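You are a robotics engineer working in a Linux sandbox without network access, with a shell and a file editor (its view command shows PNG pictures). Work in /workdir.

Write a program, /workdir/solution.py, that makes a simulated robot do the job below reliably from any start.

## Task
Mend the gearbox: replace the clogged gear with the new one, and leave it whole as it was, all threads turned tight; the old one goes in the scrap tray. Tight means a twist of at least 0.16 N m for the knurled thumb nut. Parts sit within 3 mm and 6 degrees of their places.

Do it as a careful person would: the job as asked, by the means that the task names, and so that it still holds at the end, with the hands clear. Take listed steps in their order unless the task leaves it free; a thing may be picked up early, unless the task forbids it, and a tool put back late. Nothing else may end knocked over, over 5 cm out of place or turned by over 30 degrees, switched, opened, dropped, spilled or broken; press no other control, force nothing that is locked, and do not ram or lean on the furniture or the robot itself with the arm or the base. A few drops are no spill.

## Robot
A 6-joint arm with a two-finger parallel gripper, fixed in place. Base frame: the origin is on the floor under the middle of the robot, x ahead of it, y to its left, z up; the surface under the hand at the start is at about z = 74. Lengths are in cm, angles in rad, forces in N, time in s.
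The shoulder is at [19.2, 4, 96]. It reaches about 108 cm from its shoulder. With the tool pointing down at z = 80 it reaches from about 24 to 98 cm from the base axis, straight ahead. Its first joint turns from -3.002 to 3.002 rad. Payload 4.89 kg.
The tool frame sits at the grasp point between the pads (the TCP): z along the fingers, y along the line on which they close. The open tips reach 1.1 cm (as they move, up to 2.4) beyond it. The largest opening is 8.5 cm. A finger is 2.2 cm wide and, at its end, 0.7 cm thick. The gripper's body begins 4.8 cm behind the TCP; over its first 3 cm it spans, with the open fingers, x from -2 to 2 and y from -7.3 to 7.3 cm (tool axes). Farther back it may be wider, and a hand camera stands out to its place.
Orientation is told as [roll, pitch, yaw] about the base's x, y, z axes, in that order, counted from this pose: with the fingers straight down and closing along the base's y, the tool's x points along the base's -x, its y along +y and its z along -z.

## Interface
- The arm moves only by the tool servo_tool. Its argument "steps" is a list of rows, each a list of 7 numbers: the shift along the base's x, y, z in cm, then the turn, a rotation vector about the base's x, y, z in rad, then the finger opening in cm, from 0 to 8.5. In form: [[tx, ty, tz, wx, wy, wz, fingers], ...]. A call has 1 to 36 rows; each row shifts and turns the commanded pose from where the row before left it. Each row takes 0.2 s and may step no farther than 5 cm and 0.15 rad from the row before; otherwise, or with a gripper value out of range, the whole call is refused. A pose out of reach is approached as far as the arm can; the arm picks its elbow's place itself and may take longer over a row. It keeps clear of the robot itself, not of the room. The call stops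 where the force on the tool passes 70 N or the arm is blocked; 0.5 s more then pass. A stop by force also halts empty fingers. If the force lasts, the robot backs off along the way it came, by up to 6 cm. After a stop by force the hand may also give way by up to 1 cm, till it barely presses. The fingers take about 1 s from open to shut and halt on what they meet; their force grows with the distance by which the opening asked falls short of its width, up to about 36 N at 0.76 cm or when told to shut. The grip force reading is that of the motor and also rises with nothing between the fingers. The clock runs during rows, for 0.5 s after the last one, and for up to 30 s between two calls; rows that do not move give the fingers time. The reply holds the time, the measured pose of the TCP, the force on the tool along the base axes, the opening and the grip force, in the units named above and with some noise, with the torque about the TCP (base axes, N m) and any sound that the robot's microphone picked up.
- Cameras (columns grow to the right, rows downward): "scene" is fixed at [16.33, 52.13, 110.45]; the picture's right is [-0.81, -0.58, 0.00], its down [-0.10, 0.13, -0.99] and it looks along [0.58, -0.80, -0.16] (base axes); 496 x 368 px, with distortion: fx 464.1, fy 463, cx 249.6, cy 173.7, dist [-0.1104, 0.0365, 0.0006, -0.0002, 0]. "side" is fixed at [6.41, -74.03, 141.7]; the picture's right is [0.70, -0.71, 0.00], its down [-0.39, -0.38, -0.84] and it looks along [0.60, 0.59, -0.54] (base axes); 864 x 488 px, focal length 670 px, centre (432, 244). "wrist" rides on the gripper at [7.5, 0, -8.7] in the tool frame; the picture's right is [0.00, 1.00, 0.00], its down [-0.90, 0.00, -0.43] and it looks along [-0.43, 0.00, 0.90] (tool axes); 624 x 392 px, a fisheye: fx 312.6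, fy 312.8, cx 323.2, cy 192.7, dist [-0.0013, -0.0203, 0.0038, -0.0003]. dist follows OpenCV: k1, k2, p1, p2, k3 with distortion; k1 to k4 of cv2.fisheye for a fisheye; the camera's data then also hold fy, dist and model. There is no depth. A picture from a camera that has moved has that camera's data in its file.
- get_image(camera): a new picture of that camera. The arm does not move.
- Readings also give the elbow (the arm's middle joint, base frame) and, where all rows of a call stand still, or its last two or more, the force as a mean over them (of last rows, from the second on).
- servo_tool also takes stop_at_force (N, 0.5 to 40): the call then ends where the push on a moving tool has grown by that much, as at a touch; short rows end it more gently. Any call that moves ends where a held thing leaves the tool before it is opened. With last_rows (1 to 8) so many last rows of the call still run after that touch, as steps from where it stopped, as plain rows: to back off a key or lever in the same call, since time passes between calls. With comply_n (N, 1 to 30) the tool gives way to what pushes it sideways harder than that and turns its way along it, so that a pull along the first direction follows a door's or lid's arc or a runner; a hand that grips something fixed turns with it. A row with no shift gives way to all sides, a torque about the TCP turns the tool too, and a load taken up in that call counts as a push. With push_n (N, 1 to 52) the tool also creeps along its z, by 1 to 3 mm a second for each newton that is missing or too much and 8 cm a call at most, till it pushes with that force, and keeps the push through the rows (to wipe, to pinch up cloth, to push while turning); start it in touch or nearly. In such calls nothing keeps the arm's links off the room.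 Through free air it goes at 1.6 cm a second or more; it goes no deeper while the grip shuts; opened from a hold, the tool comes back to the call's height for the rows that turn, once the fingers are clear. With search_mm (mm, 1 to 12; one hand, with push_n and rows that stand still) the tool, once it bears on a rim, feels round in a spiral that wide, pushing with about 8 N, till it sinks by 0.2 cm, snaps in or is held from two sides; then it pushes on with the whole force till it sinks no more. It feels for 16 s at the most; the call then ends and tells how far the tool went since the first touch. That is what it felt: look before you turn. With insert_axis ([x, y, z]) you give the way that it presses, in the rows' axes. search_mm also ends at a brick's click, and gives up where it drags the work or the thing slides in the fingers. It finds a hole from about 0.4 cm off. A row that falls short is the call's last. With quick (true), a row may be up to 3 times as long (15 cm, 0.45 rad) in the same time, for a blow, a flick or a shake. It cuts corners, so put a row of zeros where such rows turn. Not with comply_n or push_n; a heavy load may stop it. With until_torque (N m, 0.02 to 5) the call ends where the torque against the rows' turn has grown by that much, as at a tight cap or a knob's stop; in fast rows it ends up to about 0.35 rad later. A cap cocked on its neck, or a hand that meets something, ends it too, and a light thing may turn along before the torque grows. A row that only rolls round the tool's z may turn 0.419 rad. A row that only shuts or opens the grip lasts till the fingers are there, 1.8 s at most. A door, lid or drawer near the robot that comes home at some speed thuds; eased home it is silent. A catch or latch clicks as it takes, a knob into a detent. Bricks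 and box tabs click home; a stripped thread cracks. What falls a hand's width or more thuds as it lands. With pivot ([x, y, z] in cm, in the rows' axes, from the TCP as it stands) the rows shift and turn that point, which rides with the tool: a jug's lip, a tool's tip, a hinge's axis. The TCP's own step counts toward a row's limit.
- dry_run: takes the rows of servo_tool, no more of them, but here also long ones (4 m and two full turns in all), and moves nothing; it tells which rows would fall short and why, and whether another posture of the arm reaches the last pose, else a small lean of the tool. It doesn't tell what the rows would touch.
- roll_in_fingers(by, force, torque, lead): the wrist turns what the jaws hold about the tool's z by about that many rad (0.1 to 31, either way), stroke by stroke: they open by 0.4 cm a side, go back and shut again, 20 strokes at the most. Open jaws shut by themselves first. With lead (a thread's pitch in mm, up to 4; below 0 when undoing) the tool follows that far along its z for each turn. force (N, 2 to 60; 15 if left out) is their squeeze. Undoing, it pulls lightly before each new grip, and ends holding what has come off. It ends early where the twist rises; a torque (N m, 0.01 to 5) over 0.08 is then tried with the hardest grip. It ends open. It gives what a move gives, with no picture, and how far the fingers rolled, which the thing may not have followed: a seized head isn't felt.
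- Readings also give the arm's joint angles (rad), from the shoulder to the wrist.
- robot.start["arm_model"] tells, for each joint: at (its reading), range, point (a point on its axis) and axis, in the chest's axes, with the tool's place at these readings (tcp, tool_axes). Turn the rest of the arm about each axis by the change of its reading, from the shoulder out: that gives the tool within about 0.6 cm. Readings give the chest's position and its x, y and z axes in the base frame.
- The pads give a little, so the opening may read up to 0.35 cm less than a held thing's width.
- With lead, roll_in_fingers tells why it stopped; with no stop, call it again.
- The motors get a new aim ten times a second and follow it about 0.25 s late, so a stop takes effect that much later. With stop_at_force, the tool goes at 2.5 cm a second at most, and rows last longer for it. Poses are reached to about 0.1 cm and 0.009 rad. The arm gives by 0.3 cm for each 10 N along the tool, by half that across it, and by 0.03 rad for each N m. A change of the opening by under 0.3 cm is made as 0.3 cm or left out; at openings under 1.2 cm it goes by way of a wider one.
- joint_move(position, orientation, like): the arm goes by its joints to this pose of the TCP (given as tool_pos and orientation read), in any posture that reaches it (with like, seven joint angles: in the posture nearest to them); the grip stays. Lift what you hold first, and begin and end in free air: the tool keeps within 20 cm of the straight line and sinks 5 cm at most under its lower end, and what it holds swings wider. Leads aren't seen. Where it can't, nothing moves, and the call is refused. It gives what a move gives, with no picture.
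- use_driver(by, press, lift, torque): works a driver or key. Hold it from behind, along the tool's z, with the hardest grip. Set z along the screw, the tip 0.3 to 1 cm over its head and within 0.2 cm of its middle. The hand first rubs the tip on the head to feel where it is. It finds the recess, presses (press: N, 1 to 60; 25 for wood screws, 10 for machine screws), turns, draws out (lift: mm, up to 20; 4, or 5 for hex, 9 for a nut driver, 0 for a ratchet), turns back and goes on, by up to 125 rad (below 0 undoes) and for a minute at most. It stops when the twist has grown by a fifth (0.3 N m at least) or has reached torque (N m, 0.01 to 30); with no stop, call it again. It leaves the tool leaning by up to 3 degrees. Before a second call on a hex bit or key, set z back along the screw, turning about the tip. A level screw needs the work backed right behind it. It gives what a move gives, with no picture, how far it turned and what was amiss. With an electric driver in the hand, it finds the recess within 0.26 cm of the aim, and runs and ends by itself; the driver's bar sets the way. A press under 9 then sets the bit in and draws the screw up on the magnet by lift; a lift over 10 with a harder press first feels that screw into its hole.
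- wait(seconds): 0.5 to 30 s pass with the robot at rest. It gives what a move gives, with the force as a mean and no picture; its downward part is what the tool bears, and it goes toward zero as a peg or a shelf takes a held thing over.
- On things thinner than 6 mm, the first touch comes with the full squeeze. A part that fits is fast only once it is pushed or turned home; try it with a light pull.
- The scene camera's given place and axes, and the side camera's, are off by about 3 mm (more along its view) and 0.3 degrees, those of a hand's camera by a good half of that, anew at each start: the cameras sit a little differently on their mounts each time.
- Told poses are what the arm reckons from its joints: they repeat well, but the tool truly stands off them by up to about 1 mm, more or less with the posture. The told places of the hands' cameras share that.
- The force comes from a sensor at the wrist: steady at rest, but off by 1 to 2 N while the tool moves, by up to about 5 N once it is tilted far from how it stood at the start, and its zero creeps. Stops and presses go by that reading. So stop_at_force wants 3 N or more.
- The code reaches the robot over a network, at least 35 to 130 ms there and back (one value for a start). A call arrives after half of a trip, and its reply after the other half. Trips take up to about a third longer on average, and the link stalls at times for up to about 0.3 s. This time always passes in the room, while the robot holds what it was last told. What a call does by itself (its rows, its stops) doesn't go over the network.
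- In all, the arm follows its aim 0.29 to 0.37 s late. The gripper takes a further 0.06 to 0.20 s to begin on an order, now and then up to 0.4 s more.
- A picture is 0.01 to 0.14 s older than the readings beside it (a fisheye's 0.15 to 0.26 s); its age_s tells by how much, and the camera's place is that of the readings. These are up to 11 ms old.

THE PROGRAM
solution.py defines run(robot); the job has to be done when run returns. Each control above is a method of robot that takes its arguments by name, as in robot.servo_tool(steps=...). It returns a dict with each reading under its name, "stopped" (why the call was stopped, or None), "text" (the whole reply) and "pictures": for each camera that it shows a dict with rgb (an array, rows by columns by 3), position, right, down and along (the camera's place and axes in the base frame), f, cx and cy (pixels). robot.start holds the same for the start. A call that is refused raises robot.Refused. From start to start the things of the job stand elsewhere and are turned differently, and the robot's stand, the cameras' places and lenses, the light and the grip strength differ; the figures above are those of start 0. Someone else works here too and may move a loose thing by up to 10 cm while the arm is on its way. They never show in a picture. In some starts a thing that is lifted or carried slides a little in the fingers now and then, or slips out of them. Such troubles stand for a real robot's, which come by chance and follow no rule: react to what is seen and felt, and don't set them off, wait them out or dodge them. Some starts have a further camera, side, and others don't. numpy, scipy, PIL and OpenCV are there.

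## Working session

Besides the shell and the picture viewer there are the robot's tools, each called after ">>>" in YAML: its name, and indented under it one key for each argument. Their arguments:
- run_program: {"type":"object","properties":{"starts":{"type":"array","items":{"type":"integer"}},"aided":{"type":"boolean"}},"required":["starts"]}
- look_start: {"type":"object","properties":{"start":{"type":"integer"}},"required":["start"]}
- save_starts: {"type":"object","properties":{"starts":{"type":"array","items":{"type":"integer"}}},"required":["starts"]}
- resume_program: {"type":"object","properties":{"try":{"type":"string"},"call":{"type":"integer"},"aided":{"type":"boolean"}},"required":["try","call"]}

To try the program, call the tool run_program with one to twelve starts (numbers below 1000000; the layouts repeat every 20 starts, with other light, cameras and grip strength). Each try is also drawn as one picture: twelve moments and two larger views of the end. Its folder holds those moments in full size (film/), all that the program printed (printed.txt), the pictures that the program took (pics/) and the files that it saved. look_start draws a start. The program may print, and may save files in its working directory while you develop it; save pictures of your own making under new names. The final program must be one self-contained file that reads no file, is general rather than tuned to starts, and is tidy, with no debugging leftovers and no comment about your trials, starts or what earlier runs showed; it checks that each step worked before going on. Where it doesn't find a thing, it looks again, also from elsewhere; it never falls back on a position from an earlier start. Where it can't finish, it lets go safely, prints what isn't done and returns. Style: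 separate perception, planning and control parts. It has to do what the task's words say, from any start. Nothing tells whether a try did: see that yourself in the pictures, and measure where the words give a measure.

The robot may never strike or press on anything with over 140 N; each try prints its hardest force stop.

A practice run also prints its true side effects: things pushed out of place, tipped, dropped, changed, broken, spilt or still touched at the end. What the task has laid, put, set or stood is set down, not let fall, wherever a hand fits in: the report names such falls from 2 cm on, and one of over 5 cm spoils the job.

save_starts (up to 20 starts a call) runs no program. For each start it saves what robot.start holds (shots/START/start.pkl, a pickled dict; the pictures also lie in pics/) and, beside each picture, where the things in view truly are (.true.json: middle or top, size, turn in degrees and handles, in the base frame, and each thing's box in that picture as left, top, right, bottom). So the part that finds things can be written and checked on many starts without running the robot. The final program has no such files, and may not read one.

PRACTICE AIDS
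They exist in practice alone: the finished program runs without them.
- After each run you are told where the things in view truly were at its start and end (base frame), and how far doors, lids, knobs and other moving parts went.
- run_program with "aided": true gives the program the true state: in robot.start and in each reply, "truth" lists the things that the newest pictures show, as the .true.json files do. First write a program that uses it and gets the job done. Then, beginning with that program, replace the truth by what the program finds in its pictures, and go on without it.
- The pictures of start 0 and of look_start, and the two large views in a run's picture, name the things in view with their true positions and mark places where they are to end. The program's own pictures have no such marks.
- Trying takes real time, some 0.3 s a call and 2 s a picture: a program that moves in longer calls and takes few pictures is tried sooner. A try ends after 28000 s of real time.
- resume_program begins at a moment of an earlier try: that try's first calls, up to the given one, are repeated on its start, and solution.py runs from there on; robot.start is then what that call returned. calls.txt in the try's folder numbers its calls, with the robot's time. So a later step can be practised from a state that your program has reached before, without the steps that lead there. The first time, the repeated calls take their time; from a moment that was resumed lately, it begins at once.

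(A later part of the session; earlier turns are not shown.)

```bash
cd /workdir && cat src/b_view.py
```

```text
# ======================================================================================
# Perception
# ======================================================================================

class Mount:
    """What is learnt about the hand camera: a shift and a turn off its told place, and by how
    many pixels bright areas spread into dark ones."""

    SPREAD = np.array([0.15, 0.15, 0.3, 0.004, 0.004, 0.004, 0.3])

    def __init__(self):
        self.error = np.zeros(7)


class View:
    """One picture of the hand camera, with its geometry and the hand that stands in it."""

    def __init__(self, picture, mount, hand):
        self.mount, self.hand = mount, hand
        self.told = np.eye(4)
        self.told[:3] = np.array([picture[k] for k in ("right", "down", "along", "position")]).T
        self.told[:3, :3] = Rotation.from_matrix(self.told[:3, :3]).as_matrix()
        self.rgb = cv2.GaussianBlur(np.asarray(picture["rgb"], np.float32), (0, 0), 0.6)
        self.focal = np.array([picture["f"], picture["fy"]])
        self.middle = np.array([picture["cx"], picture["cy"]]) - 0.5
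        self.angles = np.linspace(0, 1.4, 1500)
        lens = np.polyval([*picture["dist"][::-1], 1], self.angles ** 2)
        self.radii = np.maximum.accumulate(self.angles * lens)

    @property
    def pose(self):
        return self.told @ pose_of(self.mount.error[:3], self.mount.error[3:6])

    @property
    def eye(self):
        return self.pose[:3, 3]

    def project(self, points):
        local = transform(inverse(self.pose), points)
        across = np.hypot(local[..., 0], local[..., 1]) + 1e-9
        radius = np.interp(np.arctan2(across, local[..., 2]), self.angles, self.radii, right=1e3)
        return self.middle + self.focal * local[..., :2] * (radius / across)[..., None]

    def rays(self, pixels):
        flat = (np.asarray(pixels, float) - self.middle) / self.focal
        radius = np.hypot(flat[..., 0], flat[..., 1])[..., None] + 1e-9
        angle = np.interp(radius, self.radii, self.angles)
        return np.concatenate([flat * np.sin(angle) / radius, np.cos(angle)], -1) @ self.pose[:3, :3].T

    def on_level(self, pixels, height):
        """The points at this height that the pixels show."""
        rays = self.rays(pixels)
        return self.eye + rays * ((height - self.eye[2]) / np.minimum(rays[..., 2:], -1e-3))

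    def shows(self, pixels, margin=6):
        """Whether the pixels lie well inside the picture and its lens circle."""
        inside = ((pixels >= margin) & (pixels < np.array(self.rgb.shape[1::-1]) - margin)).all(-1)
        return inside & (np.linalg.norm((pixels - self.middle) / self.focal, axis=-1) < 0.96)

    def cast(self, pixels, bodies):
        """The depth, the paint and the index of the body that each pixel should show."""
        rays, eye = self.rays(pixels), self.eye
        depth, paint = np.full(len(rays), np.inf), np.full(len(rays), TABLE)
        owner = np.full(len(rays), -1)
        for index, body in enumerate([*bodies, self.hand]):
            centre, size = middle_of(body) - eye, length(body.shape.size)
            close = np.flatnonzero(centre @ centre - (rays @ centre) ** 2 < size ** 2 / 4)
            if len(close):
                hit, colour = body.shape.cast(transform(inverse(body.pose), eye),
                                              rays[close] @ body.pose[:3, :3])
                nearer = hit < depth[close]
                close = close[nearer]
                depth[close], paint[close], owner[close] = hit[nearer], colour[nearer], index
        return depth, paint, owner

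    def pixels_round(self, points, margin=0, count=600):
        """An even grid of about so many pixels over the box in which the points appear."""
        corners = np.clip(self.project(points), 0, self.rgb.shape[1::-1])
        low, high = corners.min(0) - margin, corners.max(0) + margin
        step = max(1, int(np.sqrt(np.prod(high - low) / count)))
        grid = np.mgrid[int(low[0]):int(high[0]):step, int(low[1]):int(high[1]):step].reshape(2, -1).T
        return grid[self.shows(grid)]

    @cached_property
    def masks(self):
        """For each paint the pixels that could show it, judged against the table's colour."""
        brightness = self.rgb.mean(2)
        table = np.median(self.rgb[brightness > 0.6 * np.percentile(brightness, 90)], axis=0)
        relative = (self.rgb + 4) / (table + 4)
        hue, saturation, value = np.moveaxis(cv2.cvtColor(relative, cv2.COLOR_RGB2HSV), 2, 0)
        hue = wrap(hue, 360)
        warmth = np.log(relative[..., 0] / relative[..., 2])
        bare = (saturation < 0.25) & (warmth < 0.09) & (relative[..., 1] < 1.09 * relative[..., 2])
        strong = (saturation > 0.45) & (value > 0.15)
        grey = ~(bare & (value > 0.4)) & (saturation < 0.4)
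        return {TABLE: bare & (value > 0.4),
                GREEN: (saturation > 0.2) & (value > 0.16) & (hue > 100) & (hue < 175),
                ORANGE: strong & (hue > 12) & (hue < 31),
                BRASS: (saturation > 0.3) & (value > 0.15) & (hue > 26) & (hue < 62),
                RED: strong & (np.abs(hue) < 13),
                CLOGGED: (saturation > 0.38) & (value > 0.1) & (hue > -13) & (hue < 38),
                BLACK: (value < 0.22) | (grey & (value < 0.65)),
                WHITE: grey & (value > 0.3),
                SILVER: grey}


def sample(image, pixels):
    """The image's values at pixel positions, which have any shape that ends in 2."""
    flat = pixels.reshape(-1, 2).astype(np.float32)
    padded = np.pad(flat, ((0, 1000 - len(flat) % 1000), (0, 0))).reshape(-1, 1000, 2)
    values = cv2.remap(image, padded, None, cv2.INTER_LINEAR, borderMode=cv2.BORDER_REPLICATE)
    return values.reshape(-1, 3)[:len(flat)].reshape(*pixels.shape[:-1], 3)


Contour = namedtuple("Contour", "points pixels normals")


def visible_contour(view, body, others):
    """The points of a body's edges at which two different paints should meet in the view."""
    edges = body.shape.outlines(transform(inverse(body.pose), view.eye))
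    world = transform(body.pose, edges[:, :3])
    pixels = view.project(world)
    along = view.project(world + 0.01 * edges[:, 3:] @ body.pose[:3, :3].T) - pixels
    normals = along[:, ::-1] * (1, -1) / (np.linalg.norm(along, axis=1, keepdims=True) + 1e-12)
    keep = np.flatnonzero(view.shows(pixels))
    probes = pixels[keep] + np.array([0, -0.7, 0.7, -2.5, 2.5])[:, None, None] * normals[keep]
    depth, paint, _ = view.cast(probes.reshape(-1, 2), [body, *others])
    depth, paint = depth.reshape(5, -1), paint.reshape(5, -1)
    unhidden = depth[0] > np.linalg.norm(world[keep] - view.eye, axis=1) - 0.03
    clean = (paint[1] != paint[2]) & (paint[1] == paint[3]) & (paint[2] == paint[4])
    keep = keep[unhidden & clean & (paint != HAND).all(0)]
    return Contour(edges[keep, :3], pixels[keep], normals[keep])


def nearest_edges(view, contour, reach):
    """For each contour point the picture's edge across it: its offset, weight and bright side."""
    steps = np.arange(-reach - 1, reach + 1.01, 0.5)
    line = contour.pixels[:, None] + steps[:, None] * contour.normals[:, None]
    sideways = contour.normals[:, None, ::-1] * (1, -1)
    profile = sum(sample(view.rgb, line + side * sideways) for side in (-1, 0, 1)) / 3
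    change = profile[:, 2:] - profile[:, :-2]
    slope = np.linalg.norm(change, axis=2) / np.sqrt(3)
    before, here, after = slope[:, :-2], slope[:, 1:-1], slope[:, 2:]
    merit = np.sqrt(here) * ((here >= before) & (here > after)) * np.exp(-(steps[2:-2] / reach) ** 2)
    best = np.arange(len(merit)), merit.argmax(1)
    bend = np.minimum(before[best] - 2 * here[best] + after[best], -1e-6)
    offset = steps[2:-2][best[1]] + 0.25 * np.clip((before[best] - after[best]) / bend, -2, 2)
    weight = np.clip((here[best] - 2.5) / 8, 0, 1) * (merit[best] > 0)
    return offset, weight, np.sign(change[:, 1:-1][best].sum(1))


ON_TABLE = (1.0, 1.0, 0.02, 0.002, 0.002, 0.3)


def fit_pose(views, body, others, spread=ON_TABLE, axes=np.eye(3), reaches=(6, 4, 2, 2), learn=False):
    """Lays a body's contour on the edges in the views and returns its pose.

    spread tells how far the body may be shifted along and turned about the axes. With learn,
    the camera's mount is fitted too."""
    mount, pivot = views[0].mount, middle_of(body)
    prior = np.concatenate([spread, Mount.SPREAD]) if learn else np.array(spread)
    state = np.concatenate([np.zeros(6), mount.error]) if learn else np.zeros(6)

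    def apply(values):
        if learn:
            mount.error = values[6:]
        return shifted(turned(body.pose, axes @ values[3:6], pivot), axes @ values[:3])

    def misfit(values):
        pose = apply(values)
        return np.concatenate(
            [((view.project(transform(pose, contour.points)) - contour.pixels) * contour.normals).sum(1)
             - offset - bright * mount.error[6]
             for view, contour, (offset, _, bright) in zip(views, contours, edges)])

    for reach in reaches:
        contours = [visible_contour(view, Body(body.shape, apply(state)), others) for view in views]
        edges = [nearest_edges(view, contour, reach) for view, contour in zip(views, contours)]
        # Neighbouring points share their errors, so a whole view counts as few measurements.
        trust = np.concatenate([weight * 150 / (len(weight) + 30) for _, weight, _ in edges])
        residual = misfit(state)
        slopes = np.array([(misfit(state + 1e-4 * unit) - residual) / 1e-4 for unit in np.eye(len(state))])
        step = np.zeros(len(state))
        for scale in reach * np.array([1, 0.7, 0.5, 0.35, 0.3, 0.3]):
            weighted = slopes * trust / (1 + ((residual + step @ slopes) / scale) ** 2)
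            step = -np.linalg.solve(weighted @ slopes.T + np.diag(prior ** -2.0),
                                    weighted @ residual + state / prior ** 2)
        state = state + step
    return apply(state)


def edge_support(view, body, others):
    """The share of the body's contour that the picture confirms."""
    offset, weight, _ = nearest_edges(view, visible_contour(view, body, others), 2.5)
    return float(np.sum((np.abs(offset) < 1.3) & (weight > 0.15)) / (len(offset) + 4))


def colour_support(view, body, others):
    """The share of the body's coloured area that has its colour in the picture."""
    pixels = view.pixels_round(transform(body.pose, body.shape.skeleton))
    _, paint, owner = view.cast(pixels, [body, *others])
    agreeing = [view.masks[colour][y, x]
                for (x, y), colour in zip(pixels[owner == 0], paint[owner == 0] % END_FACE)
                if colour in view.masks]
    return float(np.sum(agreeing) / (len(agreeing) + 4))


Sighting = namedtuple("Sighting", "pose edges colour")


def sighting(view, body, others, **options):
    """The body's fitted pose in one view, with the evidence for it."""
    body = Body(body.shape, fit_pose([view], body, others, **options))
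    return Sighting(body.pose, edge_support(view, body, others), colour_support(view, body, others))


def convincing(seen):
    return seen is not None and seen.edges > 0.55 and seen.colour > 0.3


def may_pass_for(shown, paint):
    """Whether a known body that shows these paints could be taken for a thing of that paint."""
    shown = shown % END_FACE
    return (shown == paint) | ~np.isin(shown, (TABLE, GREEN, ORANGE))


def blobs(view, paint, others, level, size):
    """The patches of a paint that no known body explains and that suit a thing of this size."""
    mask = view.masks[paint].copy()
    pixels = np.argwhere(mask)[:, ::-1]
    mask[mask] = view.shows(pixels) & ~may_pass_for(view.cast(pixels, others)[1], paint)
    mask = cv2.morphologyEx(mask.astype(np.uint8), cv2.MORPH_OPEN, np.ones((3, 3)))
    scale = view.focal[0] / (view.eye[2] - level)
    labels, _ = ndimage.label(ndimage.maximum_filter(mask, int(0.25 * size * scale) | 1))
    found = []
    for label, window in enumerate(ndimage.find_objects(labels * mask), 1):
        pixels = np.argwhere((labels * mask)[window] == label)[:, ::-1] + (window[1].start, window[0].start)
        points = view.on_level(pixels, level)
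        if 0.3 * size < length(np.ptp(points, axis=0)) < 2.2 * size and len(pixels) > 12:
            found.append(pixels)
    return found


def overlap(view, body, others, paint, blob):
    """How well the body's area of that paint covers the blob, and the shift that centres it."""
    level = middle_of(body)[2]
    points = np.vstack([transform(body.pose, body.shape.skeleton[::7]), view.on_level(blob[::5], level)])
    pixels = view.pixels_round(points, margin=3, count=400)
    _, shown, owner = view.cast(pixels, [body, *others])
    expected = (owner == 0) & (shown % END_FACE == paint)
    explained = (owner > 0) & may_pass_for(shown, paint)
    actual = view.masks[paint][pixels[:, 1], pixels[:, 0]] & ~explained
    if not expected.any() or not actual.any():
        return 0.0, np.zeros(3)
    shift = view.on_level(pixels[actual].mean(0), level) - view.on_level(pixels[expected].mean(0), level)
    return np.sum(expected & actual) / np.sum(expected | actual), shift


def search(view, shape, paint, attitudes, level, others, near, radius):
    """The best sighting of a shape that rests on the level within the radius, or None."""
    guesses = []
    for blob in blobs(view, paint, others, level + shape.centre[2], length(shape.size)):
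        spot = view.on_level(blob.mean(0), level + shape.centre[2])
        if length(spot[:2] - near[:2]) < radius:
            ranked = []
            for attitude in attitudes:
                pose = resting(Body(shape, attitude), (*spot[:2], level))
                for _ in range(3):
                    score, shift = overlap(view, Body(shape, pose), others, paint, blob)
                    pose = shifted(pose, shift)
                ranked.append((score, pose))
            guesses += sorted(ranked, key=lambda guess: -guess[0])[:6]
    guesses = sorted(guesses, key=lambda guess: -guess[0])[:12]
    seen = [sighting(view, Body(shape, pose), others) for score, pose in guesses if score > 0.2]
    return max(filter(convincing, seen), key=lambda s: s.edges + 0.3 * s.colour, default=None)


class TableMap:
    """Where bare table was last seen."""

    CELL = 0.5

    def __init__(self):
        self.cells = np.moveaxis(np.mgrid[20:105:self.CELL, -80:70:self.CELL], 0, -1)
        self.bare = np.zeros(self.cells.shape[:2], bool)

    def update(self, view, level, bodies):
        points = np.dstack([self.cells, np.full(self.bare.shape, level)])
        pixels = view.project(points)
        seen = view.shows(pixels) & (np.linalg.norm(points - view.eye, axis=2) < 2 * (view.eye[2] - level))
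        seen[seen] = np.isinf(view.cast(pixels[seen], bodies)[0]) & (sample(view.rgb, pixels[seen])[:, 1] < 250)
        columns, rows = np.round(pixels[seen]).astype(int).T
        self.bare[seen] = view.masks[TABLE][rows, columns]

    def room(self):
        """The distance of each cell from the nearest one that isn't known to be bare."""
        specks_removed = ndimage.binary_opening(~self.bare, np.ones((2, 2)))
        return ndimage.distance_transform_edt(np.pad(~specks_removed, 1))[1:-1, 1:-1] * self.CELL

    def covered_share(self, points):
        """The share of the points that lie over something other than bare table."""
        index = np.round((points[:, :2] - self.cells[0, 0]) / self.CELL).astype(int)
        rows, columns = np.clip(index, 0, np.array(self.bare.shape) - 1).T
        return 1 - self.bare[rows, columns].mean()
```

```bash
cd /workdir && cat src/c_plan.py src/d_arm.py
```

```text
# ======================================================================================
# Planning
# ======================================================================================

class Part:
    """A thing of the job and what is known of where it is."""

    def __init__(self, name, kind, seat=None, mounted=False):
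        self.name, self.kind, self.mounted = name, kind, mounted
        self.seat = None if seat is None else pose_of(seat)
        self.pose = None       # where it lies loose, if that is known
        self.last_place = None  # where to begin looking for it otherwise

    def at(self, pose):
        return Body(self.kind.shape, pose)


class Scene:
    """The table, the gearbox and the parts, as far as they are known."""

    def __init__(self):
        self.level = NOMINAL_TABLE
        self.frame = None
        self.stack = [Part(name, kind, seat, mounted=True) for name, kind, seat in STACK]
        self.new_gear = Part("new gear", NEW_GEAR_KIND, STACK[0][2])
        self.tray = Part("scrap tray", TRAY_KIND)
        self.parts = [*self.stack, self.new_gear, self.tray]
        self.map = TableMap()

    def seat_of(self, part):
        return self.frame @ part.seat

    def gearbox_shape(self, without=None):
        return assembly(tuple(part for part in self.parts if part.mounted and part is not without))

    def bodies(self, without=None):
        """Everything of known place but the part named."""
        gearbox = [] if self.frame is None else [Body(self.gearbox_shape(without), self.frame)]
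        return gearbox + [part.at(part.pose) for part in self.parts
                          if part.pose is not None and part is not without]


@lru_cache(maxsize=None)
def assembly(parts):
    return joined([Body(FRAME, np.eye(4))] + [part.at(part.seat) for part in parts])


def upright_tool(position, heading=0.0):
    return level_pose(*position, heading) @ FINGERS_DOWN


def heading_of(tool):
    """The hand's yaw, taken from the line on which the fingers close."""
    return np.arctan2(-tool[0, 1], tool[1, 1])


def bearing_of(tool):
    """About where the arm's first joint stands for this pose of the tool."""
    x, y = tool[0, 3] - FIRST_AXIS_X, tool[1, 3]
    return np.arctan2(y, x) - np.arcsin(min(1, ARM_OFFSET / np.hypot(x, y)))


def wrist_allows(tool):
    return abs(wrap(bearing_of(tool) - heading_of(tool))) < 2.8


def gap_between(first, second):
    """The least distance of two bodies; below zero where they overlap."""
    gap = np.inf
    for probe, solid in ((first, second), (second, first)):
        points = transform(inverse(solid.pose) @ probe.pose, probe.shape.skeleton[::3])
        points = points[(np.abs(points - solid.shape.centre) < solid.shape.size / 2 + 4).all(1)]
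        gap = min(gap, solid.shape.distances(points).min(initial=4.0))
    return gap


def hand_bottom(tool, opening):
    """The height of the hand's lowest point."""
    return min(bottom_of(Body(shape, tool)) for shape in (hand_shape(opening), WRIST))


def way_is_clear(tool, opening, obstacles, margin):
    """Whether the hand can sink straight down to this pose with a margin to the obstacles."""
    return all(gap_between(Body(shape, raised(tool, height)), obstacle) >= margin
               for height in (0, 2, 4, 7) for obstacle in obstacles
               for shape in (hand_shape(opening), WRIST))


def awkwardness(scene, tool, preferred=0.0):
    """Grows with the hand's turn from the preferred heading and its reach over unknown things."""
    outskirts = transform(tool, [(x, y, -6) for x in (-2, 2, 6, 10) for y in (-8, -4, 0, 4, 8)])
    return abs(wrap(heading_of(tool) - preferred)) + 2 * scene.map.covered_share(outskirts)


def plan_look(scene, spot, heights, opening=OPEN):
    """The lowest pose from which the camera sees the spot between the fingers."""
    for height in heights:
        poses = [upright_tool((*spot[:2], scene.level + height), heading)
                 for heading in np.arange(-6, 7) * 0.26]
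        for tool in sorted(poses, key=lambda pose: awkwardness(scene, pose)):
            if way_is_clear(tool, opening, scene.bodies(), 1.0):
                return tool
    return upright_tool((*spot[:2], scene.level + TRAVEL_HEIGHT))


# tool: the hand's pose. grip: the part's pose in the tool frame. width: the part's width
# between the pads. opening: of the fingers on their way to it and from it.
Grasp = namedtuple("Grasp", "tool grip width opening")


def grasp_of(pose, tool, width, slack=1.1):
    return Grasp(tool, inverse(tool) @ pose, width, round(width + slack, 2))


def usual_grasp(kind, pose, yaw, slack=1.1):
    """The grasp from above on an upright part, turned against it by this yaw."""
    hold = kind.holds[0]
    return grasp_of(pose, pose @ upright_tool((*hold.point[:2], kind.height), yaw), hold.width, slack)


def first_clear(scene, part, grasps):
    """The first of the grasps that the hand can reach; roomy ones go before tight ones."""
    obstacles = scene.bodies(without=part)
    for margin in (0.7, 0.25, 0.03):
        for grasp in grasps:
            if wrist_allows(grasp.tool) and way_is_clear(grasp.tool, grasp.opening, obstacles, margin):
                return grasp
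    return None


def plan_upright_grasp(scene, part):
    count = 32 if part.kind.holds[0].axis is None else 2
    grasps = [(usual_grasp(part.kind, part.pose, 2 * np.pi * step / count, slack),
               2.0 * (slack < 1) + 1.5 * (count == 2) * step)
              for step in range(count) for slack in (1.1, 0.5)]
    grasps.sort(key=lambda entry: awkwardness(scene, entry[0].tool) + entry[1])
    return first_clear(scene, part, [grasp for grasp, _ in grasps])


def seated_tool(scene, part, grip):
    """The hand's pose at which the part, so gripped, sits in its seat."""
    symmetry, preferred = part.kind.symmetry, yaw_of(scene.frame) + part.kind.seat_yaw
    tools = [scene.seat_of(part) @ level_pose(0, 0, 0, 2 * np.pi * step / symmetry) @ inverse(grip)
             for step in range(symmetry)]
    return min(tools, key=lambda tool: abs(wrap(heading_of(tool) - preferred)))


def plan_parking(scene, part, grip, opening, attitude):
    """The hand's pose at which the part stands, in this attitude, on a free spot of the table."""
    cells, obstacles = scene.map.cells.reshape(-1, 2), scene.bodies(without=part)
    offset = cells - scene.frame[:2, 3]
    cost = np.linalg.norm(offset, axis=1) + 2 * np.maximum(offset[:, 0] + 3, 0)
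    in_reach = (np.linalg.norm(cells, axis=1) > 38) & (np.linalg.norm(offset, axis=1) > 15)
    for spare in (3.5, 2.0):
        room = length(part.kind.shape.size[:2]) / 2 + spare
        spots = np.flatnonzero(in_reach & (scene.map.room().ravel() > room + 1.5))
        for obstacle in obstacles:
            points = np.c_[cells[spots], np.full(len(spots), scene.level + 0.7)]
            spots = spots[obstacle.shape.distances(transform(inverse(obstacle.pose), points)).min(1) > room]
        for index in spots[np.argsort(cost[spots])][:900:3]:
            tool = resting(part.at(attitude), (*cells[index], scene.level)) @ inverse(grip)
            if way_is_clear(tool, opening, obstacles, 1.0):
                return tool
    return None


def spiral(radii):
    """Sideways offsets to try in turn: none, then rings of these radii."""
    yield np.zeros(3)
    for radius in radii:
        count = int(np.ceil(2 * np.pi * radius / 0.19))
        for angle in 2 * np.pi * np.arange(count) / count:
            yield radius * np.array([np.cos(angle), np.sin(angle), 0])


def viewpoints(level, centre):
    """Poses from which to look for something near the centre: from over it, then from around it."""
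    yield upright_tool((*centre[:2], level + 20))
    for height, radius in ((22, 11), (32, 22)):
        for angle in np.arange(5) * 2 * np.pi / 5:
            x, y = centre[:2] + radius * np.array([np.cos(angle + 1), np.sin(angle + 1)])
            yield upright_tool((min(max(x, 40), max(centre[0], 70) + 4), y, level + height))


# ======================================================================================
# Control
# ======================================================================================

class Setback(Exception):
    """A step went wrong, but another attempt may succeed."""


class Dropped(Setback):
    """The part has left the fingers."""


class Failure(Exception):
    """The job can't go on."""


class Arm:
    """Moves the hand to poses. The robot takes steps, so this keeps count of its aim."""

    ROLL_LIMIT = 2.85

    def __init__(self, robot):
        self.robot, self.reading = robot, robot.start
        self.aim, self.opening = self.pose, OPEN
        self.held_width = None

    @property
    def pose(self):
        turn = Rotation.from_euler("xyz", self.reading["orientation"]).as_rotvec()
        return pose_of(self.reading["tool_pos"], turn) @ FINGERS_DOWN

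    @property
    def height(self):
        return self.reading["tool_pos"][2]

    @property
    def roll(self):
        return self.reading["joint angles"][-1]

    @property
    def width(self):
        return self.reading["gripper_width"]

    @property
    def twist(self):
        """The torque with which a thread resists being tightened."""
        return self.reading["ft_torque"][2]

    def rows_along(self, poses):
        return [[float(value) for value in (*(end - start)[:3, 3], *turn_between(start, end), self.opening)]
                for start, end in zip([self.aim, *poses], poses)]

    def follow(self, poses, **stops):
        """Runs through the poses, one a row, and tells whether something stopped the hand."""
        for first in range(0, len(poses), 36):
            batch = poses[first:first + 36]
            self.reading = self.robot.servo_tool(steps=self.rows_along(batch), **stops)
            self.aim = batch[-1]
            stopped = bool(self.reading["stopped"])
            if stopped:
                self.settle_aim()
            if self.held_width and (self.width < self.held_width - 0.6 or self.reports_loss()):
                self.held_width = None
                raise Dropped("it slipped out of the fingers")
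            if stopped:
                return True
        return False

    def reports_loss(self):
        return "left the tool" in (self.reading["stopped"] or "")

    def settle_aim(self):
        """After a touch the aim is where the hand stands, at least in height."""
        self.aim = raised(self.aim, self.height - self.aim[2, 3])
        if length((self.pose - self.aim)[:3, 3]) > 0.2 or length(turn_between(self.aim, self.pose)) > 0.03:
            self.aim = self.pose

    def path_to(self, target, step):
        """Poses on the straight way to the target; the wrist turns the way that its range allows."""
        start = self.aim
        swing = wrap(heading_of(target) - heading_of(start))
        roll = self.roll + bearing_of(target) - bearing_of(start) - swing
        swing += 2 * np.pi * np.round(roll / (2 * np.pi))
        lean = turn_between(turned(start, swing * UP), target)
        shift = (target - start)[:3, 3]
        count = int(1.3 * max(length(shift) / step, (abs(swing) + length(lean)) / 0.14)) + 1
        shares = np.arange(1, count + 1) / count
        shares -= 0.28 * np.sin(2 * np.pi * shares) / (2 * np.pi)
        return [shifted(turned(turned(turned(start, swing * UP), share * lean), (share - 1) * swing * UP),
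                        share * shift) for share in shares]

    def move(self, target, step=3.0):
        """A move through free air that ends at rest."""
        if self.follow(self.path_to(target, step) + [target] * 2):
            raise Setback(f"the hand was stopped on its way ({self.reading['stopped']})")
        # The hand lands a little off its aim at random, so only a share of the miss is believed.
        miss = (self.pose - self.aim)[:3, 3]
        share = 0.3 if length(miss) < 0.25 else 1.0
        self.aim = shifted(turned(self.aim, share * turn_between(self.aim, self.pose)), share * miss)
        if length(miss) > 1.0:
            raise Setback("the arm fell short of its goal")

    def feel(self, height, force, step=0.15):
        """Moves straight up or down to a height and tells whether it met that force on the way."""
        way = height - self.aim[2, 3]
        count = int(abs(way) / step) + 1
        return self.follow([raised(self.aim, way * (row + 1) / count) for row in range(count)],
                           stop_at_force=force)

    def spin(self, angle, rise=0.0, **stops):
        """Turns the hand about the vertical and tells whether a torque stopped it."""
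        count = int(abs(angle) / 0.4) + 1
        stopped = self.follow([raised(turned(self.aim, share * angle * UP), share * rise)
                               for share in np.arange(1, count + 1) / count], **stops)
        if stopped:
            self.aim = self.pose
        return stopped

    def open(self, opening):
        self.opening, self.held_width = opening, None
        self.follow([self.aim])
        self.settle_aim()

    def grip(self, width):
        """Shuts the fingers on something of about this width."""
        self.opening = 0.0
        self.follow([self.aim])
        if self.reading["gripper_force"] < 10 or self.width > width + 0.25:
            self.follow([self.aim] * 4)
        if not -0.4 < self.width - width < 0.25:
            raise Setback(f"the fingers shut to {self.width} cm instead of {width} cm")
        self.held_width = self.width

    def can_reach(self, target):
        reply = self.robot.dry_run(steps=self.rows_along(self.path_to(target, 10)))
        return "short" not in reply["text"]

    def picture(self):
        return self.robot.get_image(camera="wrist")["pictures"]["wrist"]
```

```bash
cd /workdir && cat src/e_job.py
```

```text
class Lookout:
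    """Takes the hand camera to where it sees things, and enters them in the scene."""

    def __init__(self, arm, scene):
        self.arm, self.scene, self.mount = arm, scene, Mount()

    def travel(self, target):
        """Up, across and down to a pose, clear of the gearbox."""
        arm, safe = self.arm, self.scene.level + TRAVEL_HEIGHT
        if length((target - arm.aim)[:2, 3]) > 1.5 or length(turn_between(arm.aim, target)) > 0.3:
            if arm.aim[2, 3] < safe - 0.3:
                arm.move(raised(arm.aim, safe - arm.aim[2, 3]))
            if target[2, 3] < safe - 0.3:
                arm.move(raised(target, safe - target[2, 3]))
        arm.move(target)

    def look(self, tool=None, held=()):
        """A view from this pose or from where the hand is; held lists what the fingers carry."""
        if tool is not None:
            self.travel(tool)
        hand = Body(hand_shape(round(self.arm.width, 1)), self.arm.pose)
        view = View(self.arm.picture(), self.mount, hand)
        carried = [Body(shape, hand.pose @ grip) for shape, grip in held]
        self.scene.map.update(view, self.scene.level, self.scene.bodies() + carried)
        return view

    def find_gearbox(self):
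        """Looks over the table until the gearbox shows, then measures it from all round."""
        scene, shape = self.scene, self.scene.gearbox_shape()
        overviews = [upright_tool((x, y, scene.level + 36)) for x in (58, 75) for y in (-15, 20, -50)]
        for tool in [None, *overviews]:
            view = self.look(tool)
            seen = search(view, shape, GREEN, attitudes([0], 1), scene.level, [], view.eye, 70)
            if seen and seen.edges > 0.75 and self.measure_gearbox(Body(shape, seen.pose)):
                return
        raise Failure("the gearbox wasn't found")

    def measure_gearbox(self, body):
        """Fits the gearbox, and the camera's mount with it, to views from several sides."""
        scene, views = self.scene, []
        for back, height, heading in ((0, 34, 0), (0, 18, -1.6), (2, 18, 1.6), (0, 18, 0)):
            offset = transform(level_pose(0, 0, 0, heading), (-back, 0, height))
            views.append(self.look(upright_tool(body.pose[:3, 3] + offset, heading)))
            body = body._replace(pose=fit_pose(views, body, [], (0.7, 0.7, 0.7, 1e-4, 1e-4, 0.05),
                                               reaches=(8, 5, 3, 2), learn=len(views) > 1))
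            if edge_support(views[-1], body, []) < 0.7:
                return False
            scene.frame, scene.level = body.pose, body.pose[2, 3]
        self.survey = views
        return True

    def adopt_level(self, level):
        """Brings the camera's mount into line with the height at which the table was felt."""
        scene = self.scene
        body = Body(scene.gearbox_shape(), raised(scene.frame, level - scene.level))
        scene.frame = fit_pose(self.survey, body, [], (0.3, 0.3, 0.01, 1e-4, 1e-4, 0.02), learn=True)
        scene.level = scene.frame[2, 3]

    def spot(self, view, part, near, radius, held=()):
        """The best sighting of a loose part on the table in this view, or None."""
        kind, others = part.kind, self.scene.bodies(without=part) + list(held)
        return search(view, kind.shape, kind.paint, attitudes(kind.leans, kind.symmetry),
                      self.scene.level, others, near, radius)

    def confirm(self, part, held):
        """Looks closely at where the part should be; it may turn out to lie near by."""
        scene = self.scene
        heights = (TRAVEL_HEIGHT,) if part is scene.tray else (7, 10, 13)
        for _ in range(4):
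            middle = middle_of(part.at(part.pose))
            view = self.look(plan_look(scene, middle, heights, self.arm.opening), held)
            carried = [Body(shape, view.hand.pose @ grip) for shape, grip in held]
            seen = sighting(view, part.at(part.pose), scene.bodies(without=part) + carried)
            if seen.edges < 0.85 or not convincing(seen):
                rival = self.spot(view, part, middle, 14, carried)
                if rival and (not convincing(seen) or rival.edges > seen.edges + 0.08):
                    seen = rival
            if not convincing(seen):
                break
            part.pose = seen.pose
            if length(middle_of(part.at(seen.pose)) - middle) < 1.2:
                return True
        part.pose = None
        return False

    def locate(self, part, held=()):
        """Finds a loose part, first where it should be and then all round that place."""
        scene = self.scene
        if part.pose is not None:
            part.last_place = part.pose[:3, 3]
            if self.confirm(part, held):
                return
        for tool in viewpoints(scene.level, part.last_place):
            view = self.look(tool, held)
            carried = [Body(shape, view.hand.pose @ grip) for shape, grip in held]
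            seen = self.spot(view, part, part.last_place, 45, carried)
            if seen:
                part.pose = seen.pose
                if self.confirm(part, held):
                    return
        raise Failure(f"the {part.name} wasn't found")


class Job:
    """The steps of the repair."""

    ATTEMPTS, STROKE_RISE, TIGHT = 6, 0.09, 0.22

    def __init__(self, robot):
        self.arm, self.scene = Arm(robot), Scene()
        self.lookout = Lookout(self.arm, self.scene)
        self.travel = self.lookout.travel
        self.held, self.grasp = None, None
        old_gear, *others = self.scene.stack
        self.steps = ([("find the things", self.survey, None)]
                      + [(f"take off the {part.name}", self.remove, part) for part in others[::-1]]
                      + [("scrap the clogged gear", self.scrap, old_gear)]
                      + [(f"fit the {part.name}", self.fit, part) for part in [self.scene.new_gear, *others]])

    def do(self):
        while self.steps:
            title, action, part = self.steps[0]
            self.persist(title, action, part)
            self.steps.pop(0)
        self.withdraw()

    def persist(self, title, action, part):
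        for _ in range(self.ATTEMPTS):
            try:
                return action(part)
            except Dropped as trouble:
                print(f"{title}: {trouble}")
                self.note_drop()
            except Setback as trouble:
                print(f"{title}: {trouble}")
                if self.held is None:
                    self.arm.open(min(OPEN, self.arm.width + 1.1))
        raise Failure(f"no success in {self.ATTEMPTS} attempts")

    def note_drop(self):
        part, self.held = self.held, None
        part.mounted, part.pose, part.last_place = False, None, self.arm.pose[:3, 3]
        self.arm.open(self.grasp.opening)

    @property
    def carried(self):
        return [(self.held.kind.shape, self.grasp.grip)] if self.held else []

    def withdraw(self):
        self.travel(raised(self.arm.aim, max(0, self.scene.level + 28 - self.arm.height)))

    # ---- finding the things

    def survey(self, _):
        scene, lookout = self.scene, self.lookout
        lookout.find_gearbox()
        for part in (scene.tray, scene.new_gear):
            part.last_place = scene.frame[:3, 3]
            for view in lookout.survey[::-1]:
                seen = part.pose is None and lookout.spot(view, part, part.last_place, 45)
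                if seen:
                    part.pose = seen.pose
        lookout.adopt_level(self.feel_table())
        for part in (scene.tray, scene.new_gear):
            if part.pose is None:
                lookout.locate(part)

    def feel_table(self):
        """Touches a bare spot with the fingertips and returns the table's height."""
        arm, scene, opening = self.arm, self.scene, 2.4
        nut = scene.stack[-1]
        tool = plan_parking(scene, nut, usual_grasp(nut.kind, np.eye(4), 0).grip, opening, np.eye(4))
        if tool is None:
            raise Failure("there is no free spot on the table")
        touch = scene.level + tip_reach(opening)
        arm.opening = opening
        self.travel(raised(tool, touch + 1.0 - tool[2, 3]))
        if not arm.feel(touch - 1.0, 3, step=0.08):
            raise Setback("the table wasn't felt")
        level = arm.height - tip_reach(opening)
        arm.move(raised(arm.aim, 2))
        return level

    # ---- taking and setting down

    def close_on(self, part, grasp, tool=None):
        """Brings the open fingers down round a part and grips it."""
        arm, tool = self.arm, grasp.tool if tool is None else tool
        above = raised(tool, max(2.5, min(5.0, arm.height - tool[2, 3])))
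        if part.mounted:
            above = raised(tool, self.scene.level + TRAVEL_HEIGHT - 1 - tool[2, 3])
        arm.opening = grasp.opening
        self.travel(above)
        if abs(arm.width - grasp.opening) > 0.35:
            arm.follow([arm.aim] * 5)
        if arm.feel(tool[2, 3], 6, step=0.4) and arm.height > tool[2, 3] + 0.25:
            raise Setback("the fingers met something on their way down")
        arm.grip(grasp.width)
        self.held, self.grasp = part, grasp

    def lift(self, height):
        """Draws the held part straight up, off whatever it sits on."""
        if self.arm.feel(height, 15, step=0.4):
            self.arm.feel(self.grasp.tool[2, 3], 4)
            self.let_go()
            raise Setback("it didn't come free")
        self.held.mounted, self.held.pose = False, None

    def let_go(self):
        self.arm.open(self.grasp.opening)
        self.held = None

    def take_off(self, part):
        scene, kind = self.scene, part.kind
        self.close_on(part, usual_grasp(kind, scene.seat_of(part), kind.seat_yaw))
        if kind is NUT_KIND:
            self.unscrew()
        self.lift(scene.level + kind.entry + kind.height + 0.6)

    def pick_up(self, part):
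        self.arm.opening = OPEN
        self.lookout.locate(part)
        if tilt_of(part.pose) > 0.2:
            raise Failure(f"the {part.name} isn't upright")
        grasp = plan_upright_grasp(self.scene, part)
        if grasp is None:
            raise Failure(f"the fingers can't get at the {part.name}")
        self.close_on(part, grasp)
        self.lift(self.arm.height + 1.0)

    def set_down(self, tool):
        """Lowers the held part till it is felt to stand, near this pose of the hand, and lets go."""
        arm, part = self.arm, self.held
        self.travel(raised(tool, 1.4))
        if not arm.feel(tool[2, 3] - 1.0, 3.5):
            raise Setback("nothing was felt under it")
        self.let_go()
        part.pose = tool @ self.grasp.grip

    def park(self):
        scene, part, grasp = self.scene, self.held, self.grasp
        attitude = level_pose(0, 0, 0, yaw_of(grasp.tool @ grasp.grip) - heading_of(grasp.tool))
        tool = plan_parking(scene, part, grasp.grip, grasp.opening, attitude)
        if tool is not None:
            self.lookout.look(raised(tool, scene.level + TRAVEL_HEIGHT - tool[2, 3]), self.carried)
            tool = plan_parking(scene, part, grasp.grip, grasp.opening, attitude)
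        if tool is None:
            raise Failure("there is no free spot on the table")
        self.set_down(tool)

    def remove(self, part):
        if part.mounted:
            self.take_off(part)
        if self.held:
            self.park()
        self.arm.opening = OPEN
        self.lookout.locate(part)

    def scrap(self, part):
        scene = self.scene
        if part.mounted:
            self.take_off(part)
        elif not self.held:
            self.pick_up(part)
        self.lookout.locate(scene.tray, self.carried)
        heading = wrap(yaw_of(scene.tray.pose), np.pi)
        pose = turned(self.grasp.tool @ self.grasp.grip, (heading - heading_of(self.grasp.tool)) * UP)
        pose = resting(part.at(pose), transform(scene.tray.pose, (0, 0, TRAY_FLOOR)))
        self.set_down(pose @ inverse(self.grasp.grip))
        self.lookout.locate(scene.tray)
        if np.abs(transform(inverse(scene.tray.pose), middle_of(part.at(part.pose)))[:2]).max() > 3.7:
            raise Setback("it isn't in the tray")

    # ---- building up

    def check_grip(self):
        """Measures how the part sits in the fingers and tells how far it has slid and tipped."""
        view = self.lookout.look(held=self.carried)
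        tool = view.hand.pose
        expected = self.held.at(tool @ self.grasp.grip)
        seen = sighting(view, expected, self.scene.bodies(), axes=tool[:3, :3],
                        spread=(0.3, 0.03, 0.02, 0.003, 0.05, 0.01))
        slide = length(middle_of(self.held.at(seen.pose)) - middle_of(expected))
        return seen, slide, length(turn_between(expected.pose, seen.pose))

    def press_home(self, tool):
        """Slides the held part down to its seat and tells whether it got there."""
        arm, part, home = self.arm, self.held, tool[2, 3]
        entry = home + part.kind.entry - part.seat[2, 3]
        twists = [0.05, -0.1, 0.15, -0.125, 0.05] if part.kind is WHEEL_KIND else [0, 0]
        for attempt, twist in enumerate(twists + [None]):
            if not arm.feel(home - 0.6, 4 + min(2 * attempt, 6) * (twist == 0)):
                return False
            if arm.height < home + 0.22:
                return True
            if arm.height > entry - 0.45 or twist is None:
                return False
            if twist:
                arm.move(turned(raised(arm.aim, 0.35), twist * UP))
        return False

    def fit(self, part):
        arm, scene, kind = self.arm, self.scene, part.kind
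        if not part.mounted:
            if self.held:
                self.park()
            self.pick_up(part)
            tool = seated_tool(scene, part, self.grasp.grip)
            clear = kind.entry - part.seat[2, 3] + 0.5
            self.travel(raised(tool, clear + 0.7))
            seen, slide, tip = self.check_grip()
            if not convincing(seen) or slide > 0.15 or tip > 0.05:
                raise Setback("it has shifted in the fingers")
            for offset in spiral((0.15, 0.3)):
                arm.move(shifted(raised(tool, clear), offset))
                if (self.start_thread if kind is NUT_KIND else self.press_home)(shifted(tool, offset)):
                    break
                arm.feel(tool[2, 3] + clear, 15, step=0.4)
            else:
                raise Setback("it didn't go on")
            part.mounted = True
        elif kind is NUT_KIND:
            self.close_on(part, usual_grasp(kind, scene.seat_of(part), 0))
        if kind is NUT_KIND:
            self.tighten()
        self.let_go()
        self.check_seat(part)

    def check_seat(self, part):
        arm, scene = self.arm, self.scene
        arm.move(raised(arm.aim, scene.level + TRAVEL_HEIGHT - arm.aim[2, 3]))
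        view = self.lookout.look()
        seen = sighting(view, part.at(scene.seat_of(part)), scene.bodies(without=part),
                        spread=(0.1, 0.1, 0.1, 0.01, 0.01, 0.03))
        self.note_seat(part, seen)

    def note_seat(self, part, seen):
        pass

    # ---- the threads

    def regrip(self, roll, height):
        """Takes the nut anew, with the wrist at this roll and the hand at this height."""
        arm, part, grasp = self.arm, self.held, self.grasp
        self.let_go()
        arm.spin(arm.roll - roll)
        arm.move(upright_tool((*self.scene.seat_of(part)[:2, 3], height), heading_of(arm.aim)))
        arm.grip(grasp.width)
        self.held = part

    def follows_pull(self):
        """Pulls lightly at the nut and tells whether it came along."""
        arm = self.arm
        arm.settle_aim()
        before = arm.height
        arm.follow([raised(arm.aim, 0.15), raised(arm.aim, 0.3), raised(arm.aim, 0.3)])
        if arm.height > before + 0.15:
            return True
        arm.follow([raised(arm.aim, -0.3)])
        return False

    def unscrew(self):
        arm, seated = self.arm, self.grasp.tool[2, 3]
        for stroke in range(14):
            self.regrip(arm.ROLL_LIMIT, seated + self.STROKE_RISE * min(stroke, 6))
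            arm.spin(arm.roll + arm.ROLL_LIMIT, self.STROKE_RISE)
            if self.follows_pull():
                return
        self.let_go()
        raise Setback("the nut doesn't come off")

    def start_thread(self, tool):
        """Sets the nut on its stud, gives it a turn and tells whether the thread has taken."""
        arm = self.arm
        arm.spin(arm.roll + arm.ROLL_LIMIT)
        if not arm.feel(tool[2, 3] - 0.2, 4, step=0.1) or arm.height > tool[2, 3] + 1.2:
            return False
        arm.follow([raised(arm.aim, -0.12)])
        arm.spin(arm.roll - arm.ROLL_LIMIT, -self.STROKE_RISE)
        return not self.follows_pull()

    def tighten(self):
        arm = self.arm
        seated = self.scene.seat_of(self.held)[2, 3] + NUT_KIND.height
        for stroke in range(1, 14):
            self.regrip(-arm.ROLL_LIMIT, seated + self.STROKE_RISE * max(6 - stroke, 0))
            stopped = arm.spin(arm.roll - arm.ROLL_LIMIT, -self.STROKE_RISE, until_torque=0.12)
            if stopped and self.draw_tight():
                return
        self.let_go()
        raise Setback("the nut doesn't get tight")

    def draw_tight(self):
        """Turns the nut on in small steps and tells whether its twist has become high enough."""
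        arm, twists = self.arm, []
        while arm.roll < arm.ROLL_LIMIT and len(twists) < 10:
            arm.spin(-0.15)
            twists.append(arm.twist)
            if len(twists) >= 2 and min(twists[-2:]) >= self.TIGHT:
                return True
            if len(twists) >= 5 and max(twists) < 0.11:
                return False
        return len(twists) == 10 and np.mean(twists[-5:]) > 0.17

    def give_up(self, reason):
        """Sets down what the hand holds, lifts the hand clear and tells what is left to do."""
        try:
            if self.held and not self.held.mounted:
                self.park()
            self.arm.open(min(OPEN, self.arm.width + 1.1))
            self.withdraw()
        except (Setback, Failure, self.arm.robot.Refused) as trouble:
            print(f"The hand couldn't be cleared: {trouble}.")
        print(f"Stopped: {reason}. Not done: {', '.join(title for title, _, _ in self.steps)}.")


def run(robot):
    job = Job(robot)
    try:
        job.do()
        print("The gearbox is mended.")
    except (Setback, Failure, robot.Refused) as reason:
        job.give_up(reason)
```

```bash
cd /workdir && cat shim.py dev.py mont.py
```

```text
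# ---- dev shim
import pickle, functools, time as _time, traceback
np.set_printoptions(precision=3,suppress=True,linewidth=170)
_J={}
def _d(T): return f'{T[:3,3]} yaw {yaw_of(T):.3f} tilt {tilt_of(T):.3f}'
def _t(): return f"[{_J['job'].arm.reading['time']:.0f}]"
def _truth(name):
    key={'large gear':'reduction','fan bracket':'fan','first thumb nut':'nut','second thumb nut':'nut'}.get(name,name)
    return [(t.get('centre',t.get('top')),t.get('yaw'),t.get('tilt')) for t in _J.get('truth',[]) if key in t['name']]
def _wrap(cls,name,after=None,before=None):
    f=getattr(cls,name)
    @functools.wraps(f)
    def g(self,*a,**k):
        if before: before(self,*a,**k)
        r=f(self,*a,**k)
        if after: after(self,r,*a,**k)
        return r
    setattr(cls,name,g)
def _picture(self):
    r=self.robot.get_image(camera='wrist'); _J['truth']=r.get('truth',[]); p=r['pictures']['wrist']; _J['n']=_J.get('n',0)+1; j=_J['job']
    st=dict(width=self.width,tool=self.pose,mount=j.lookout.mount.error.copy(),frame=j.scene.frame,level=j.scene.level,truth=_J['truth'],held=j.held and j.held.name,grip=j.grasp and j.grasp.grip,
            parts={q.name:(q.mounted,q.pose) for q in j.scene.parts},step=j.steps[0][0] if j.steps else 'end',caller=[f.name for f in traceback.extract_stack()[-5:-1]])
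    pickle.dump((p,st),open(f"p{_J['n']:03d}.pkl",'wb')); return p
Arm.picture=_picture
_wrap(Job,'__init__',after=lambda s,r,*a:_J.update(job=s))
_wrap(Job,'persist',before=lambda s,t,*a:print(_t(),'==',t))
_wrap(Lookout,'measure_gearbox',after=lambda s,r,b:print(_t(),'gearbox',r,_d(s.scene.frame) if r else '',s.mount.error))
_wrap(Lookout,'adopt_level',after=lambda s,r,l:print(_t(),'felt',round(l,3),_d(s.scene.frame),s.mount.error))
_sg=sighting
def sighting(view,body,others,**k):
    r=_sg(view,body,others,**k); c=traceback.extract_stack()[-2].name
    if c not in('<listcomp>','search'): print(f"   p{_J['n']} {c}: d {middle_of(Body(body.shape,r.pose))-middle_of(body)} w {turn_between(body.pose,r.pose)} e {r.edges:.2f} c {r.colour:.2f}")
    return r
_wrap(Lookout,'spot',after=lambda s,r,v,p,*a:print(f"   p{_J['n']} spot {p.name}:",r and f'{_d(r.pose)} e {r.edges:.2f} c {r.colour:.2f}'))
_wrap(Lookout,'locate',after=lambda s,r,p,*a:print(_t(),'located',p.name,middle_of(p.at(p.pose)),f'yaw {yaw_of(p.pose):.3f} tilt {tilt_of(p.pose):.2f}',_truth(p.name)))
_wrap(Job,'check_grip',after=lambda s,r:print('   in hand',middle_of(s.held.at(s.arm.pose@s.grasp.grip)),_truth(s.held.name)))
_wrap(Arm,'grip',after=lambda s,r,w:traceback.extract_stack()[-3].name!='regrip' and print(_t(),'grip',s.width,s.reading['gripper_force'],'miss',(s.pose-s.aim)[:3,3]))
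_wrap(Arm,'feel',after=lambda s,r,h,f,**k:r and print(_t(),f'  touch({f}) at',s.reading['tool_pos'],'left',round(s.height-h,2),s.reading['contact_force']))
_wrap(Arm,'spin',after=lambda s,r,a,*x,**k:(r or abs(a+.15)<1e-9) and print('   twist',s.twist,'stop' if r else '',round(s.roll,2)))
_wrap(Job,'follows_pull',after=lambda s,r:print(_t(),'  pull',r,s.arm.height,s.arm.reading['contact_force']))
_wrap(Job,'note_drop',before=lambda s:print(_t(),'DROP at',s.arm.reading['tool_pos'],s.arm.reading['text'][:300]))
import pickle,glob,os,sys,time
for f in sorted(glob.glob('/workdir/src/[a-c]*.py')): exec(compile(open(f).read(),f,'exec'))
from mont import mont
np.set_printoptions(precision=3,suppress=True,linewidth=170)
CAM=np.eye(4); CAM[:3]=np.array([[0,1,0],[-.9023,0,-.4311],[-.4311,0,.9023],[7.5,0,-8.7]]).T
def PV(p,mount=None,w=8.5):
    v=View(p,mount or Mount(),None); v.hand=Body(hand_shape(w),v.told@inverse(CAM)); v.raw=np.asarray(p['rgb']); return v
def LV(f,mount=None,w=8.5):
    p,r=pickle.load(open(f,'rb')); v=PV(p,mount,w); v.reading=r; v.name=f; return v
def desc(T): return f'{T[:3,3]} yaw {yaw_of(T):.3f} tilt {tilt_of(T):.3f}'
def overlay(v,bodies,others=(),s=3,box=None,pad=15,size=None):
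    im=cv2.resize(v.raw[:,:,::-1].astype(np.uint8),None,fx=s,fy=s,interpolation=cv2.INTER_CUBIC); allp=[]
    for i,b in enumerate(bodies):
        c=visible_contour(v,b,[x for j,x in enumerate(bodies) if j!=i]+list(others))
        allp.append(np.clip(v.project(transform(b.pose,b.shape.skeleton)),0,(623,391)))
        if not len(c.points): continue
        o,w,_=nearest_edges(v,c,2.5)
        for p,oo,ww in zip(c.pixels,o,w):
            cv2.circle(im,tuple(np.round(((p+.5)*s-.5)*4).astype(int)),5,(255,0,255) if abs(oo)<1.3 and ww>.15 else (0,255,255),-1,shift=2)
    if box is None and allp:
        a=np.vstack(allp); box=[*np.maximum(a.min(0)-pad,0).astype(int),*(a.max(0)+pad).astype(int)]
    if box is not None: im=im[box[1]*s:box[3]*s,box[0]*s:box[2]*s]
    if size:
        sc=size/max(im.shape[:2]); im=cv2.resize(im,None,fx=sc,fy=sc)
    return np.ascontiguousarray(im)
def maskim(v):
    im=np.zeros(v.raw.shape,np.uint8)
    for p,c in [(TABLE,(255,220,200)),(SILVER,(150,150,150)),(BLACK,(60,60,60)),(GREEN,(0,160,0)),(CLOGGED,(40,60,120)),(BRASS,(0,220,220)),(ORANGE,(0,130,255)),(RED,(0,0,255))]: im[v.masks[p]]=c
    return im
import sys,pickle,cv2,numpy as np,glob
def load(f):
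    d=pickle.load(open(f,'rb')); return d[0] if isinstance(d,tuple) else d
def mont(ims,cols,out):
    h=max(i.shape[0] for i in ims); w=max(i.shape[1] for i in ims)
    ims=[cv2.copyMakeBorder(i,0,h-i.shape[0],0,w-i.shape[1],0) for i in ims]
    while len(ims)%cols: ims.append(ims[0]*0)
    cv2.imwrite(out,np.vstack([np.hstack(ims[i:i+cols]) for i in range(0,len(ims),cols)]))
if __name__=='__main__':
    d=sys.argv[1]; cols=int(sys.argv[2]); sc=float(sys.argv[3]); box=None if sys.argv[4]=='-' else [int(x) for x in sys.argv[4].split(',')]
    ims=[]
    for n in sys.argv[5:]:
      for f in sorted(glob.glob(f'{d}/**/{n}.pkl',recursive=True)):
        im=load(f)['rgb'][:,:,::-1]
        if box: im=im[box[1]:box[3],box[0]:box[2]]
        im=cv2.resize(im,None,fx=sc,fy=sc,interpolation=cv2.INTER_CUBIC); cv2.putText(im,f.split('/')[-1][:-4],(5,20),0,.7,(0,0,255),2); ims.append(im)
    mont(ims,cols,'v/a.png')
```

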